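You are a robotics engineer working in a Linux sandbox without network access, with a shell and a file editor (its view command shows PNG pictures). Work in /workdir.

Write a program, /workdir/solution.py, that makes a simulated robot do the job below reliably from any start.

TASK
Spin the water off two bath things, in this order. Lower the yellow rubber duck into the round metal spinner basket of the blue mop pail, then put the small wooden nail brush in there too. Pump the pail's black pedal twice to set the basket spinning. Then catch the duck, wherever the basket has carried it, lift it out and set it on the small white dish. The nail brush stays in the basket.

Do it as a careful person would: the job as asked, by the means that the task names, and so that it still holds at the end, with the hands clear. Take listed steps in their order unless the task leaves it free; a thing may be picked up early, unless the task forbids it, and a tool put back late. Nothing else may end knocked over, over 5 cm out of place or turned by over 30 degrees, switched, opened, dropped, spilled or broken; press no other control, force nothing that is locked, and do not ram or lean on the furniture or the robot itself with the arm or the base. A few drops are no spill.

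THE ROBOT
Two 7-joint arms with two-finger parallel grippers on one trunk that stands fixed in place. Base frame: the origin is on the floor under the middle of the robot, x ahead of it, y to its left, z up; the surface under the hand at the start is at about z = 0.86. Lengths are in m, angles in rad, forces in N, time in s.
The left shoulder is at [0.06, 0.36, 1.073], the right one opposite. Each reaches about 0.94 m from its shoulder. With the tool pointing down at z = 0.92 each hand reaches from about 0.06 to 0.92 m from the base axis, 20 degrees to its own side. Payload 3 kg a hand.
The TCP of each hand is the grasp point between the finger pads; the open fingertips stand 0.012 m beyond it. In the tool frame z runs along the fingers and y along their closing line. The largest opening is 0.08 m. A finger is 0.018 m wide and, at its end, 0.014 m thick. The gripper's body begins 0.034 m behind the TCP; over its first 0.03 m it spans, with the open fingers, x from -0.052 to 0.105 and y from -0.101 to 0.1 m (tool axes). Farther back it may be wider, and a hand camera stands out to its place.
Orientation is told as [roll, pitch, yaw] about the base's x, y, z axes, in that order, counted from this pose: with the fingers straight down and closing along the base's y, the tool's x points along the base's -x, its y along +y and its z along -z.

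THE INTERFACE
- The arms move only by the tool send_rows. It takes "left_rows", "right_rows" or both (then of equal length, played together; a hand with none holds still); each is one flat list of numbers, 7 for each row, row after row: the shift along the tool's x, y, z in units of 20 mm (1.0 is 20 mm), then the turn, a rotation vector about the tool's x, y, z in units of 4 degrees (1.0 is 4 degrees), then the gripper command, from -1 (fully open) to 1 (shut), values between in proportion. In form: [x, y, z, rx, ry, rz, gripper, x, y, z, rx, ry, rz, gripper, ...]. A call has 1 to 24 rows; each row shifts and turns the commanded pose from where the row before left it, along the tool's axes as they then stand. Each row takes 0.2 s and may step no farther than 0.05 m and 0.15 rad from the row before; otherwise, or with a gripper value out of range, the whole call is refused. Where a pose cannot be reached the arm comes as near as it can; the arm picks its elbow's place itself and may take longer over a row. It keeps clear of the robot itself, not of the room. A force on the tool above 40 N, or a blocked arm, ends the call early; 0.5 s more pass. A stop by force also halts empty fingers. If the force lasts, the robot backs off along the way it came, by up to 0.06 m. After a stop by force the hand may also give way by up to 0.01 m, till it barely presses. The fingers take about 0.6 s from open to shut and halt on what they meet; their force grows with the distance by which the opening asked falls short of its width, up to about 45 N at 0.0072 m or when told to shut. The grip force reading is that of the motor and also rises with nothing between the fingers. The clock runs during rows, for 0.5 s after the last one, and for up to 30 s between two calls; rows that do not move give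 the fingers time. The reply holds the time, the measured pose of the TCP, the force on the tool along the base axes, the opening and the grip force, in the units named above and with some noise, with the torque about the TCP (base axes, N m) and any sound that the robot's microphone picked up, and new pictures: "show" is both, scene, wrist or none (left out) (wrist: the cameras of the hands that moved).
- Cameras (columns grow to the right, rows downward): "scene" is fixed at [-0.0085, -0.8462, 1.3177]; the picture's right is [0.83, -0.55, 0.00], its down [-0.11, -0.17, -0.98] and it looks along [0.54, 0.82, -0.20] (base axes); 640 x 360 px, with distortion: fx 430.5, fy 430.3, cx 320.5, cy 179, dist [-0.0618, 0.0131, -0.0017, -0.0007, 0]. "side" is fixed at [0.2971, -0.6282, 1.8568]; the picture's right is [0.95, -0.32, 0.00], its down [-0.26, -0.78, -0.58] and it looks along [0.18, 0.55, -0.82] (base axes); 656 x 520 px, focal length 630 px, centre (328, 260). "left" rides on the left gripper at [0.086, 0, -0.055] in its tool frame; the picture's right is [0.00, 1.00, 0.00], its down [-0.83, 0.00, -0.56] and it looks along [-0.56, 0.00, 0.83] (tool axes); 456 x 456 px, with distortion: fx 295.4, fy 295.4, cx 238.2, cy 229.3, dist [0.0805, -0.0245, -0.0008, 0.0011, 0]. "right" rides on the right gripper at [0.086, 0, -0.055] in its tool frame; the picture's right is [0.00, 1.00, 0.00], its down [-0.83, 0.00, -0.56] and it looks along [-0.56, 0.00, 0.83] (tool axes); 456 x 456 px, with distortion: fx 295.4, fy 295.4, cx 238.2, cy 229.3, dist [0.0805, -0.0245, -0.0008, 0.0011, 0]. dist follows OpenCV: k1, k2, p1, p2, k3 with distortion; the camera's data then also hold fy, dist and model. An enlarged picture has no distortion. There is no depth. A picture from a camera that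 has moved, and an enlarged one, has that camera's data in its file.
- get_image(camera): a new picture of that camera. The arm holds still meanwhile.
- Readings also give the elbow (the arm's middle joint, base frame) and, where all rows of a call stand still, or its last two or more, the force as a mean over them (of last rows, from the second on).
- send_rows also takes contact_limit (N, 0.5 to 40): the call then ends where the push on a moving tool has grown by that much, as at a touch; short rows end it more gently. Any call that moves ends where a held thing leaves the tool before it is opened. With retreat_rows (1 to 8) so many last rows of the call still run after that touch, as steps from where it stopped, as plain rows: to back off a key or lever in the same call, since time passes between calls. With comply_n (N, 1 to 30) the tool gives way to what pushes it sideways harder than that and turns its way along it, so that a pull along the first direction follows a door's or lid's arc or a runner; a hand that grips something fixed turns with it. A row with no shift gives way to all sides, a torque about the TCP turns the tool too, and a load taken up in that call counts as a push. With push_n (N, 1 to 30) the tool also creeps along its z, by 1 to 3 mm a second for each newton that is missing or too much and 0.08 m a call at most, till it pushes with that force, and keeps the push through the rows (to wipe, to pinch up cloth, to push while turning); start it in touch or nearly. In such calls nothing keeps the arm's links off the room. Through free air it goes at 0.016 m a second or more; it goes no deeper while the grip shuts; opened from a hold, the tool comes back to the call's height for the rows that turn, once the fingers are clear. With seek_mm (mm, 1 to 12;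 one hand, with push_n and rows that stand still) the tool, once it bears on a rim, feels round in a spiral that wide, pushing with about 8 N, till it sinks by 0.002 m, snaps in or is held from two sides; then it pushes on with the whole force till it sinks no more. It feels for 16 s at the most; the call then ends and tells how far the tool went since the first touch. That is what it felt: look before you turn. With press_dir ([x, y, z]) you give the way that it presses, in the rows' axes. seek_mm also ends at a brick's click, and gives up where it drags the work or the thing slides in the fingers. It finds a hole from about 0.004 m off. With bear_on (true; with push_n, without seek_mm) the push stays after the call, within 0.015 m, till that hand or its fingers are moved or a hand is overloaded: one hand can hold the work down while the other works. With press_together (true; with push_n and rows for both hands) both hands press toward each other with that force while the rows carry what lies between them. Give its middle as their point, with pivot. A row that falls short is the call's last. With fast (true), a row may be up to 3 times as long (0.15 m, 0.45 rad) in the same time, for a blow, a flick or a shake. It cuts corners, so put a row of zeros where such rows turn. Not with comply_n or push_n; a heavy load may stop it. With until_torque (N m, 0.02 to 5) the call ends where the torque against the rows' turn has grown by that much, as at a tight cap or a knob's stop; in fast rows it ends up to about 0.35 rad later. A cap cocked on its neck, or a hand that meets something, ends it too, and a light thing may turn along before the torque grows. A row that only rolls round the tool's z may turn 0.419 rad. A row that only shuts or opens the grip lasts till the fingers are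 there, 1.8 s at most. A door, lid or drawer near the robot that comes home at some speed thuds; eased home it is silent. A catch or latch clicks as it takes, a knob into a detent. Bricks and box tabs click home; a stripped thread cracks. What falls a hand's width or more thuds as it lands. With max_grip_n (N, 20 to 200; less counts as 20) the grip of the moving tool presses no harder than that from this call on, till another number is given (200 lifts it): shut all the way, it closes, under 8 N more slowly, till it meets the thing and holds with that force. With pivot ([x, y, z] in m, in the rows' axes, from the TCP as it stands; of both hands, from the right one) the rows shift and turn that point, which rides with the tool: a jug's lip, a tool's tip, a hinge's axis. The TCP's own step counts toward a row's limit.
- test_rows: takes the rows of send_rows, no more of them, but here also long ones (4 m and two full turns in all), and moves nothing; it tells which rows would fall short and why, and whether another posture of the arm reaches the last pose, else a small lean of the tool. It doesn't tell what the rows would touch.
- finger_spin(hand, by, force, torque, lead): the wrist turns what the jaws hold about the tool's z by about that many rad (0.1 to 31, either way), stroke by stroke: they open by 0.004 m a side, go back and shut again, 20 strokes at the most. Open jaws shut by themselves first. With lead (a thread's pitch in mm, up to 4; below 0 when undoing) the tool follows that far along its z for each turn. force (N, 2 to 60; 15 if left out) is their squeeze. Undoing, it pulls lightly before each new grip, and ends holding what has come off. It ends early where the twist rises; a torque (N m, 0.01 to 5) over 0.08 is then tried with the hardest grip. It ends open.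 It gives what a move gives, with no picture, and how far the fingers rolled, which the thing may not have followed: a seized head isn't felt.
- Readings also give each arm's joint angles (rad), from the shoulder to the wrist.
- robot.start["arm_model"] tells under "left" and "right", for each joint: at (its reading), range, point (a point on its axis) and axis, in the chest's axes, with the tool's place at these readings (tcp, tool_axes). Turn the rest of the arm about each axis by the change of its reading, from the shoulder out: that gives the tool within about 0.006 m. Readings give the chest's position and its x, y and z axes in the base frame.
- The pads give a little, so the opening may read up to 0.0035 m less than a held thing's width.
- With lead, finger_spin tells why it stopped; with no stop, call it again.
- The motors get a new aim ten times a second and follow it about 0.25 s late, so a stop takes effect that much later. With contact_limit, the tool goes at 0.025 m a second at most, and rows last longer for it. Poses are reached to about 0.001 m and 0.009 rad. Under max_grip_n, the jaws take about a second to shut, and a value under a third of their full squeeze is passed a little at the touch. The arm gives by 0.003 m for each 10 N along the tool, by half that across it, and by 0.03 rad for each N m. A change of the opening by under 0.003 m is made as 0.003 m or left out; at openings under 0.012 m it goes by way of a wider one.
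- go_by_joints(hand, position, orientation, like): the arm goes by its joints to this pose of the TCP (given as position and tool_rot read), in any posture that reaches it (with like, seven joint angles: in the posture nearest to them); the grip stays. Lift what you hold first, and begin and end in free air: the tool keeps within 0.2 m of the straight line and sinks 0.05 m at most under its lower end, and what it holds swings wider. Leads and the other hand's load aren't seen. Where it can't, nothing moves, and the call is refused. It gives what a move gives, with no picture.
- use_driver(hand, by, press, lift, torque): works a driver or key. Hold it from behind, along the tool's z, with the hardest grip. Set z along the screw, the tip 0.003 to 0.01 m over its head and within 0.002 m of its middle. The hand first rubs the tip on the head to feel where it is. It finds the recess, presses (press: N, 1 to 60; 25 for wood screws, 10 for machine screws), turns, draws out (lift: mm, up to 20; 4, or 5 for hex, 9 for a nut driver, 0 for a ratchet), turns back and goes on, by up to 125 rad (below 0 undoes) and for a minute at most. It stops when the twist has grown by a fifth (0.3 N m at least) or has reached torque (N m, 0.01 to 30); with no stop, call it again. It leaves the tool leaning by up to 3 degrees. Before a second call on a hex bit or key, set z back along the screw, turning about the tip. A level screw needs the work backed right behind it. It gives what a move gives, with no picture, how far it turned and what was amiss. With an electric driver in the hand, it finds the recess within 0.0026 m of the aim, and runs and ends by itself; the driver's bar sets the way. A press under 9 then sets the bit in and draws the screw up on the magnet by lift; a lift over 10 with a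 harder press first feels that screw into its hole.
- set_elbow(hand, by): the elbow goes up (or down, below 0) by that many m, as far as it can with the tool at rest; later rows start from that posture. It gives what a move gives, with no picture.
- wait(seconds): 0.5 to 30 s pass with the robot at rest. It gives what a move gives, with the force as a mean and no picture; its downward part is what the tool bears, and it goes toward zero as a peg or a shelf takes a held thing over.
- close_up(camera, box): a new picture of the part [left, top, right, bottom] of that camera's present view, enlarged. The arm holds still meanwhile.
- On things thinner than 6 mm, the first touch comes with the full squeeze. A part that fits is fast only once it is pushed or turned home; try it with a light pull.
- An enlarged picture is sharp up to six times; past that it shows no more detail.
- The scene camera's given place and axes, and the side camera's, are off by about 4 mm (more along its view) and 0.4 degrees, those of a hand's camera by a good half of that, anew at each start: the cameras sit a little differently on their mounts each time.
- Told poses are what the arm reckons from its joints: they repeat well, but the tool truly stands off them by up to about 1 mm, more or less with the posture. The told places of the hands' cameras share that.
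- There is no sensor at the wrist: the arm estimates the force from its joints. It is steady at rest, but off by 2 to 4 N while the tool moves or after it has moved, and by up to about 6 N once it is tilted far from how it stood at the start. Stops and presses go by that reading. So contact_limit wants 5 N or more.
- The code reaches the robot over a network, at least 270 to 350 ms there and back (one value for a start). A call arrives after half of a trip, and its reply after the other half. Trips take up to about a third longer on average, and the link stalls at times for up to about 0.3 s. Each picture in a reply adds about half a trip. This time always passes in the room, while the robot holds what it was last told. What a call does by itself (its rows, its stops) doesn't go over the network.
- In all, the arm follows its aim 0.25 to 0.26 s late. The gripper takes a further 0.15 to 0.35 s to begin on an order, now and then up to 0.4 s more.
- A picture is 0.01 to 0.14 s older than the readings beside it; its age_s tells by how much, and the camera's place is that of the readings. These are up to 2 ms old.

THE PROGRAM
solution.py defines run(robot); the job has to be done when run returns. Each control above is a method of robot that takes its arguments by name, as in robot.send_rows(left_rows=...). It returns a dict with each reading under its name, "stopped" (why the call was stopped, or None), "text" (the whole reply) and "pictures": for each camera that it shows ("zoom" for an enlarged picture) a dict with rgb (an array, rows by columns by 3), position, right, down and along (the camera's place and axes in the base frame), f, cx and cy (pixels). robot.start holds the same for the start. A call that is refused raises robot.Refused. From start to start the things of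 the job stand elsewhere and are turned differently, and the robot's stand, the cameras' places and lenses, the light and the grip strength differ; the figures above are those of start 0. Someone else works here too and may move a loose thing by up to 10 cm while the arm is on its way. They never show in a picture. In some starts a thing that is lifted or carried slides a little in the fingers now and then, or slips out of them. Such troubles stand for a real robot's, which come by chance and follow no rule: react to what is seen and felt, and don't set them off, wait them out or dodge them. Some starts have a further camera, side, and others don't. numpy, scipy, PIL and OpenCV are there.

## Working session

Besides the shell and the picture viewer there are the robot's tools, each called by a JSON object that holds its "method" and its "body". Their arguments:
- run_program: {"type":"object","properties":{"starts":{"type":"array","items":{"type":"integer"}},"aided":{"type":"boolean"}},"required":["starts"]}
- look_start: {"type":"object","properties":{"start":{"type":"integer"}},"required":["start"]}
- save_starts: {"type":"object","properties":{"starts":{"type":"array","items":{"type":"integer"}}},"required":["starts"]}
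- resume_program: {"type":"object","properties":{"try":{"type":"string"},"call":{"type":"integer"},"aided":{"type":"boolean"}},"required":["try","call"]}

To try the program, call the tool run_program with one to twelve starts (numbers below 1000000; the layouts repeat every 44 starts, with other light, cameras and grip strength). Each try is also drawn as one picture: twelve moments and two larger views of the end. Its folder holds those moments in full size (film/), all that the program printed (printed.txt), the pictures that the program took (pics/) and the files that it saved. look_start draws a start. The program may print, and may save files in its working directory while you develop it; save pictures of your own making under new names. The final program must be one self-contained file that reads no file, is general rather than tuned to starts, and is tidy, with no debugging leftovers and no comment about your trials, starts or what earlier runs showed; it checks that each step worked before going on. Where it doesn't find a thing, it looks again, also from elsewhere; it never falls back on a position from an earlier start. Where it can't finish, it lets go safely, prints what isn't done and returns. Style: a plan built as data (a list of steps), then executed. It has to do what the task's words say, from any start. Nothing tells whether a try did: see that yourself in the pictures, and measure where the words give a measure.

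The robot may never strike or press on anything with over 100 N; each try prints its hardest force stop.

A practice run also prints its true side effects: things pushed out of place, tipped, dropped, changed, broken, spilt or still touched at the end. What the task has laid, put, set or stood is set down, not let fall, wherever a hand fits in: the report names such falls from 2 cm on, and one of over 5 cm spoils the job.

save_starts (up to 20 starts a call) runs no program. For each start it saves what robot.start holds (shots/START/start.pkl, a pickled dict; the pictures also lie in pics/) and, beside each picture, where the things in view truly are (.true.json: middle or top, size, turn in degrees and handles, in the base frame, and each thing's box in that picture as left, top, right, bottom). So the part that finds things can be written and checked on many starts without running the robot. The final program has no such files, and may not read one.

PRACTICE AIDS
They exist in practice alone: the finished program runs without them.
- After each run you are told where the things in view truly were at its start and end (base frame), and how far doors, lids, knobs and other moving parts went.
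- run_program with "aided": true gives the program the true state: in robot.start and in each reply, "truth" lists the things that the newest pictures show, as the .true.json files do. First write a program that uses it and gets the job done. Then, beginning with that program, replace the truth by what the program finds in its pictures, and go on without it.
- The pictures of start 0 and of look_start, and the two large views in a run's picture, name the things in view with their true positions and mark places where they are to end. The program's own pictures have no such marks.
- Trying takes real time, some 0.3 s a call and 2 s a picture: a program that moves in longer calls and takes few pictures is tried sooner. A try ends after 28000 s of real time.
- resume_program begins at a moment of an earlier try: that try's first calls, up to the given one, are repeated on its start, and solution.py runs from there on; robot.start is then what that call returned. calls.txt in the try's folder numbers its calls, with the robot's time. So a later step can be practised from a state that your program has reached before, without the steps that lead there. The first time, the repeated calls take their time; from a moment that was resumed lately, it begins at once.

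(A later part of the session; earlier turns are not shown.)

```bash
cd /workdir && grep -H "leant\|hardest\|joint [0-9]\|fell" runs/042_*/log.txt | cut -c1-200 | head -20; grep -h "END" runs/042_*/log.txt; grep -H "STOP" runs/042_*/log.txt | cut -c1-140; awk 'length>100' sol.py | wc -l; awk 'length>110' sol.py | wc -l; awk 'length>120' sol.py | wc -l; cat build.sh mk.sh; which black ruff flake8 pycodestyle pyflakes 2>/dev/null
```

```text
 377.4 #92 END cpu 75 spin 3883.9
 379.3 #91 END cpu 67 spin 3819.2
 566.2 #141 END cpu 105 spin 3878.7
 443.4 #112 END cpu 81 spin 3880.6
 575.3 #145 END cpu 99 spin 4227.0
 488.8 #122 END cpu 73 spin 3912.7
runs/042_start17/log.txt: 349.5 #84   STOP stopped in row 2 (left hand): the force on the tool changed by as much as was asked; the commande
runs/042_start29/log.txt: 150.4 #30   STOP stopped in row 2 (left hand): the force on the tool changed by as much as was asked; the commande
runs/042_start29/log.txt: 272.5 #62   STOP stopped in row 15 (left hand): the held thing left the tool; the commanded pose is now the measur
runs/042_start29/log.txt: 318.6 #73   STOP stopped in row 5 (left hand): the held thing left the tool; the commanded pose is now the measure
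runs/042_start86/log.txt: 226.1 #48   STOP stopped in row 2 (left hand): the force on the tool changed by as much as was asked; the commande
runs/042_start86/log.txt: 283.8 #63   STOP stopped in row 3 (right hand): the held thing left the tool; the commanded pose is now the measur
97
33
7
#!/bin/bash
cd /workdir && cat src/[a-z]_*.py > sol.py
#!/bin/bash
cd /workdir && ./build.sh && cat sol.py dbg.py > solution.py && python3 -c "import solution"
```

```bash
cd /workdir && awk 'length>100 {print FILENAME":"FNR": "$0}' src/*.py | sed 's/^src\///'
```

```text
a_geometry.py:129:     """The hand with its camera looking toward heading; pitch swings the fingers back, roll aside."""
b_shapes.py:86:     body=np.vstack([np.r_[HEAD_CENTRE, 0.022], balls([0.036, -0.007, 0.051], [0.036, 0.007, 0.051], 0.008, 2),
b_shapes.py:91:     core=(0.024, 0.0, 0.014), radius=0.05, yaws=24, hull=blob([0, 0, 0], 0.002, box=[0.044, 0.014, 0.015]), tilt=0.55,
b_shapes.py:94:                     np.c_[(*combinations([-0.04, 0.04], [-0.01, 0.01], [-0.01, 0.01]), np.full(8, 0.008))]]))
b_shapes.py:99:     patches={"blue": [np.vstack([ring(PAIL_RADIUS, PAIL_RIM - COUNTER, 90), ring(PAIL_FOOT, 0.0, 90)])],
b_shapes.py:106:     core=None, radius=0.065, middle=(0.215, 0.0, 0.095), slack=(0.003, 0.003, 1e-4, 1e-3, 1e-3, 0.2),
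b_shapes.py:107:     body=np.vstack([balls([0.14, 0, height], [0.245, 0, height], 0.042, 4) for height in (0.03, 0.08)]))
c_views.py:9:     speckle = np.log(cv2.morphologyEx(grey, cv2.MORPH_CLOSE, DISC) / cv2.morphologyEx(grey, cv2.MORPH_OPEN, DISC))
c_views.py:14:     """How much the picture varies in every direction around each pixel; lines and edges don't count."""
c_views.py:50:     red, warm = np.log(balanced[..., 0] / balanced[..., 1]), np.log(balanced[..., 1] / balanced[..., 2])
c_views.py:59:     return {"yellow": np.maximum(yellow, orange) * brightness, "orange": orange, "wood": wood * brightness,
c_views.py:61:             "white": ramp(speckle, 0.52, 0.17) * ramp(value, 0.25, 0.8) * ramp(saturation, 0.35, 0.18),
c_views.py:89:         return origin(poses) + rays * (COUNTER - origin(poses)[..., 2:]) / np.minimum(rays[:, 2:], -0.2)
c_views.py:100:                               for best, second in cv2.BFMatcher().knnMatch(marks, earlier_marks, k=2)
c_views.py:122:                 parts.append((misses - 0.9 * misses.mean(axis=0)).ravel() * 1e4 / len(misses) ** 0.5)
c_views.py:140:         self.distortion = np.zeros(5) if picture.get("dist") is None else np.asarray(picture["dist"], float)
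c_views.py:150:         ideal = cv2.undistortPoints(((pixels - self.centre) / self.focus)[:, None], np.eye(3), self.distortion)
c_views.py:161:                          y * gain + 2 * p2 * x * y + p1 * (r2 + 2 * y * y)], axis=-1) * self.focus + self.centre
c_views.py:166:         return ndimage.map_coordinates(self.maps[colour], [pixels[..., 1], pixels[..., 0]], order=1, cval=np.nan)
c_views.py:173:                                 for y, z in ((0, 0.013), (0.017, 0.013), (0, -0.034), (0.032, -0.034))])
c_views.py:174:             pixels = self.pixels((corners - CAMERA_PLACE) @ np.c_[LEFT, np.cross(along, LEFT), along])
d_scene.py:14:         self.clean = np.zeros(self.levels.shape, bool)   # seen bare from so near that small things show
d_scene.py:44:             votes = [np.convolve(np.bincount(((border @ inward + 2) / self.CELL).astype(int)), [1, 2, 1]).max()
d_scene.py:54:             levels = np.where(self.levels < self.LEVELS, self.levels, (PAIL_RIM - COUNTER) / self.CELL)
d_scene.py:56:             self.field = ndimage.distance_transform_edt(np.arange(36) >= levels[..., None]) * self.CELL
d_scene.py:83:         self.poses[name] = moved_to(pose, origin(pose) * FLAT + UP * COUNTER) if name == "pail" else pose
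d_scene.py:108:         return DISH_FLOOR if "dish" in self.poses and apart(point, self.spot("dish")) < 0.03 else COUNTER
d_scene.py:117:             return points + rays * np.clip((height - points[..., 2:]) / np.maximum(rays[..., 2:], 1e-3), 0, 1)
d_scene.py:124:             (points[..., 2] < BASKET_RIM - 0.005) & (apart(rising_to(BASKET_RIM), centre) > BASKET_RADIUS - 0.003))
d_scene.py:151:         """Draws the outline onto the nearest edges, as far as the slack in the frame's axes allows."""
d_scene.py:168:                 trust = ramp(drop.max(axis=1), 0.05, 0.3) / np.hypot(1, 2.5 * miss / reach) / (0.002 + 2 * pixel)
d_scene.py:169:                 levers = np.c_[normals @ axes, np.cross(points - pivot, normals) @ axes, np.ones(len(miss))]
d_scene.py:210:             possible &= (self.in_pail(points) == (floor == BASKET_FLOOR)) & (depth > -0.12) & (depth < 0.4)
d_scene.py:214:         core, margin = (spread >= inner) & (spread <= outer), (spread > shape.radius) & (spread <= size * cell)
d_scene.py:222:         poses = [shape.resting(*rest, yaw, lead, floor) for rest in shape.rests for yaw in around(shape.yaws)]
d_scene.py:226:         """The same, but a loose thing may also be propped on something, if that fits clearly better."""
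d_scene.py:238:         trials = sorted((self.slide(shape, pose, views) for pose in poses), key=lambda fit: -fit.score)
d_scene.py:242:         """The best fit of a thing within the radius of the centre, on the counter or in the basket."""
d_scene.py:252:         rough = best_of(Fit(self.contrast(PEDAL, pose, views, width=0.006)[0], pose) for pose in poses)
e_arm.py:4:                     *(balls([x, 0.019, -0.01], [x, 0.026, -0.029], 0.005, 3) for x in (-0.01, 0.01))])
e_arm.py:7:                   *(balls([x, -0.088, -0.06], [x, 0.088, -0.06], 0.013, 7) for x in (-0.016, 0.016)),
e_arm.py:29:         self.shoulder = start["chest position"] + np.dot(start["arm_model"][side]["point"][1], start["chest axes"])
e_arm.py:41:             slope = np.arccos(np.clip((span ** 2 + self.FORE ** 2 - self.UPPER ** 2) / (2 * span * self.FORE), -1, 1))
e_arm.py:44:             back = np.cross(across, chord) * np.sin(slope + self.ELBOW_OFFSET) - chord * np.cos(slope + self.ELBOW_OFFSET)
e_arm.py:56:         return wrap(np.arctan2(dot(hinge, axis(poses, 0)), -dot(hinge, axis(poses, 1))) + self.sign * np.pi / 4)
e_arm.py:70:         cost += only((length(lean) < 0.66) & (length(other_lean) < 0.6) & (swing > -1.2) & (swing < 1.7))
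e_arm.py:89:             parts.append((wrist + back * FOREARM[:, :1] + self.sign * hinge * FOREARM[:, 1:2], FOREARM))
e_arm.py:102:         return self.opening == 0 and self.width > 0.025 and self.reply[self.side + "_grip_force"] > 6
e_arm.py:106:         picture = self.reply.get("pictures", {}).get(self.side) or self.robot.get_image(camera=self.side)["pictures"][self.side]
e_arm.py:110:         """Plays rows through the poses, then rests for some rows; tells whether the tool got there."""
e_arm.py:118:                 rows.append([*(step @ here[:3, :3] / count / 0.02), *(spin / count / np.radians(4)), grip])
e_arm.py:125:             call = {key: value for key, value in options.items() if key != "show" or last == len(rows)}
e_arm.py:126:             call[self.side + "_rows"] = [float(number) for row in rows[first:last] for number in row]
e_arm.py:160:         positions = mix[:, :3] + unit(spokes) * np.maximum(self.MIN_RADIUS - length(spokes), 0)[:, None]
e_arm.py:161:         return self.eased(shift(positions) @ turn(mix[:, 3:6]) @ tool_pose(bearing(spokes) + mix[:, 6]))
e_arm.py:174:         spot = (self.shoulder + 0.36 * axis(turn(UP, outward), 0)) * FLAT + UP * (TRAVEL_HEIGHT + 0.06)
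f_planner.py:54:     by_head = (abs(closing[:, 2]) < 0.32 + 0.14 * closing[:, 1] ** 2) & (approach[:, 2] < (0.5 if lying else -0.8))
f_planner.py:144:         """A cost for balls that come close to anything but the named thing; infinite where they touch."""
f_planner.py:148:             return only(gap > least - leeway) + 10 * (gap < least) + (np.maximum(ample - gap, 0) / ample) ** 2
f_planner.py:155:         basket = np.where(spoke < PAIL_FOOT, np.hypot(np.maximum(inside, 0), np.maximum(over, 0)), 1.0)
f_planner.py:163:             gaps = cdist(placed(self.scene.poses[other], body[:, :3]), centres.reshape(-1, 3)) - body[:, 3:]
f_planner.py:168:         """The tightness for the arm and its load on the way down to these poses, up to the limits."""
f_planner.py:177:             total = self.tightness(centres, radii, name) + only(lowest > 0.008) + ramp(lowest, 0.02, 0)
f_planner.py:183:             costs += 3 * ramp(length(origin(tools) - origin(pose)), 0.06, 0.02) * ramp(dot(axis(tools, 0), axis(pose, 0)), 0.6, 1)
f_planner.py:190:         costs = ramp(counter.depth(ends), 0.16, 0.02) + 0.5 * ramp(apart(ends, self.scene.spot("pail")), 0.2, 0.14)
f_planner.py:201:         angle, aside, depth = combinations(HEADINGS, [0.2, 0.22, 0.245, 0.27, 0.31], [0.12, 0.145, 0.17])
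f_planner.py:202:         spots = pail + np.outer(aside, along) + np.outer(depth - counter.depth(pail), counter.inward)
f_planner.py:205:         costs = 3 * apart(origin(ends), pail) + 0.08 * abs(arm.twist(ends) - arm.twist(start)) + 0.2 * arm.strain(ends)
f_planner.py:208:             costs += 0.7 * self.hazard(SHAPES[name], tools @ held) + only(abs(arm.twist(tools)) < arm.MAX_TWIST)
f_planner.py:217:         """The legs of a way that brings a load to above the goal, high only to pass the pail's rim."""
f_planner.py:226:             start = self.above(arm.pose, COUNTER + LOW_CARRY - placed(arm.pose @ held, SHAPES[name].hull)[:, 2].min())
f_planner.py:229:             if on_counter(goal) and self.crowding(arm, np.array(direct), arm.width, name, held).max() < limit:
f_planner.py:240:         aloft = [*up, up[-1], *arm.route(up[-1], via), *arm.route(via, down[0]), *arm.eased(np.array(down))]
f_planner.py:244:         """From where to look at the target: steeply, unhindered, and otherwise than the earlier poses."""
f_planner.py:249:         tools = moved_to(tools, (target - eyes - back[:, None] * axis(turn(UP, heading), 0)) * FLAT + UP * TRAVEL_HEIGHT)
f_planner.py:252:         costs = 1.5 * abs(slant - 0.27) + only((depth(origin(tools) - 0.25 * axis(tools, 2)) < 0.29) & (depth(eyes) < 0.4))
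f_planner.py:253:         costs += 3 * self.scene.behind_pail(eyes[:, None], target + ring(0.06, 0.0, 12)).mean(axis=1)
f_planner.py:258:             totals = costs + 0.2 * arm.strain(tools) + 0.12 * abs(arm.twist(tools) - arm.twist(arm.pose)) + 1.3 * rank
f_planner.py:263:         """Where a thing from the source can wait on the counter for an arm, each place with a cost."""
f_planner.py:285:         for index, duck in enumerate(middle @ turn(UP, around(12) + np.pi) @ shift(-DUCK_OFFSET * AHEAD)):
f_planner.py:305:         heading, pitch, spot = combinations(HEADINGS, np.flatnonzero(pitch_costs < bound), np.arange(len(spots)))
f_planner.py:310:             tools = shift(goal * FLAT + placed(turn(UP, heading), spots[spot][:, None])[:, 0]) @ tools
f_planner.py:318:             # Tail to the wall: the spin then leaves its head near the middle, and the brush has room.
f_planner.py:320:             costs += 200 * abs(apart(centres, goal) - DUCK_OFFSET) + askew + 6 * ramp(askew, 0.2, 0.9)
f_planner.py:321:             costs += np.interp(bearing(centres - goal), around(12), self.hindrance, period=2 * np.pi)
f_planner.py:328:         best, cost = cheapest(costs, lambda some, limits: self.crowding(arm, tools[some], opening, name, held, limits), bound)
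f_planner.py:352:         ranked = [(grip.cost + hanging(SHAPES[name], grip.held, floor)[1].min(), grip) for grip in self.grips(name)]
f_planner.py:370:         for onward in sorted(self.arms, key=lambda arm: apart(arm.shoulder, self.scene.spot(place))):
f_planner.py:376:                     second, second_grip, _ = self.transfer(name, place, bound=least - bother - first)
g_job.py:25:                              for name, picture in robot.start["pictures"].items() if name in ("scene", "side")]
g_job.py:43:         """Feels its way down to a height above the pose; a touch before that is a setback, but for some slack."""
g_job.py:78:         arms = [arm] if arm else [self.arm] if self.load else sorted(self.arms, key=lambda each: each is not self.arm)
g_job.py:79:         choice = self.planner.outlook(target, arms, [pose for aim, pose in self.outlooks[-3:] if apart(aim, target) < 0.1])
g_job.py:102:         """What to look at for a thing that may be at the point: all of the basket, if it is in there."""
g_job.py:147:         target = min(places[~self.scene.in_pail(places)], key=lambda place: abs(apart(place, arm.shoulder) - 0.55))
g_job.py:258:             target = PEDAL.centre(guess.pose) if guess.likely else self.scene.spot("pail") + 0.22 * side + 0.1 * UP
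g_job.py:285:             return [pedal_tools(self.scene.poses["pedal"], press.tool, share * PEDAL_TRAVEL) for share in shares]
```

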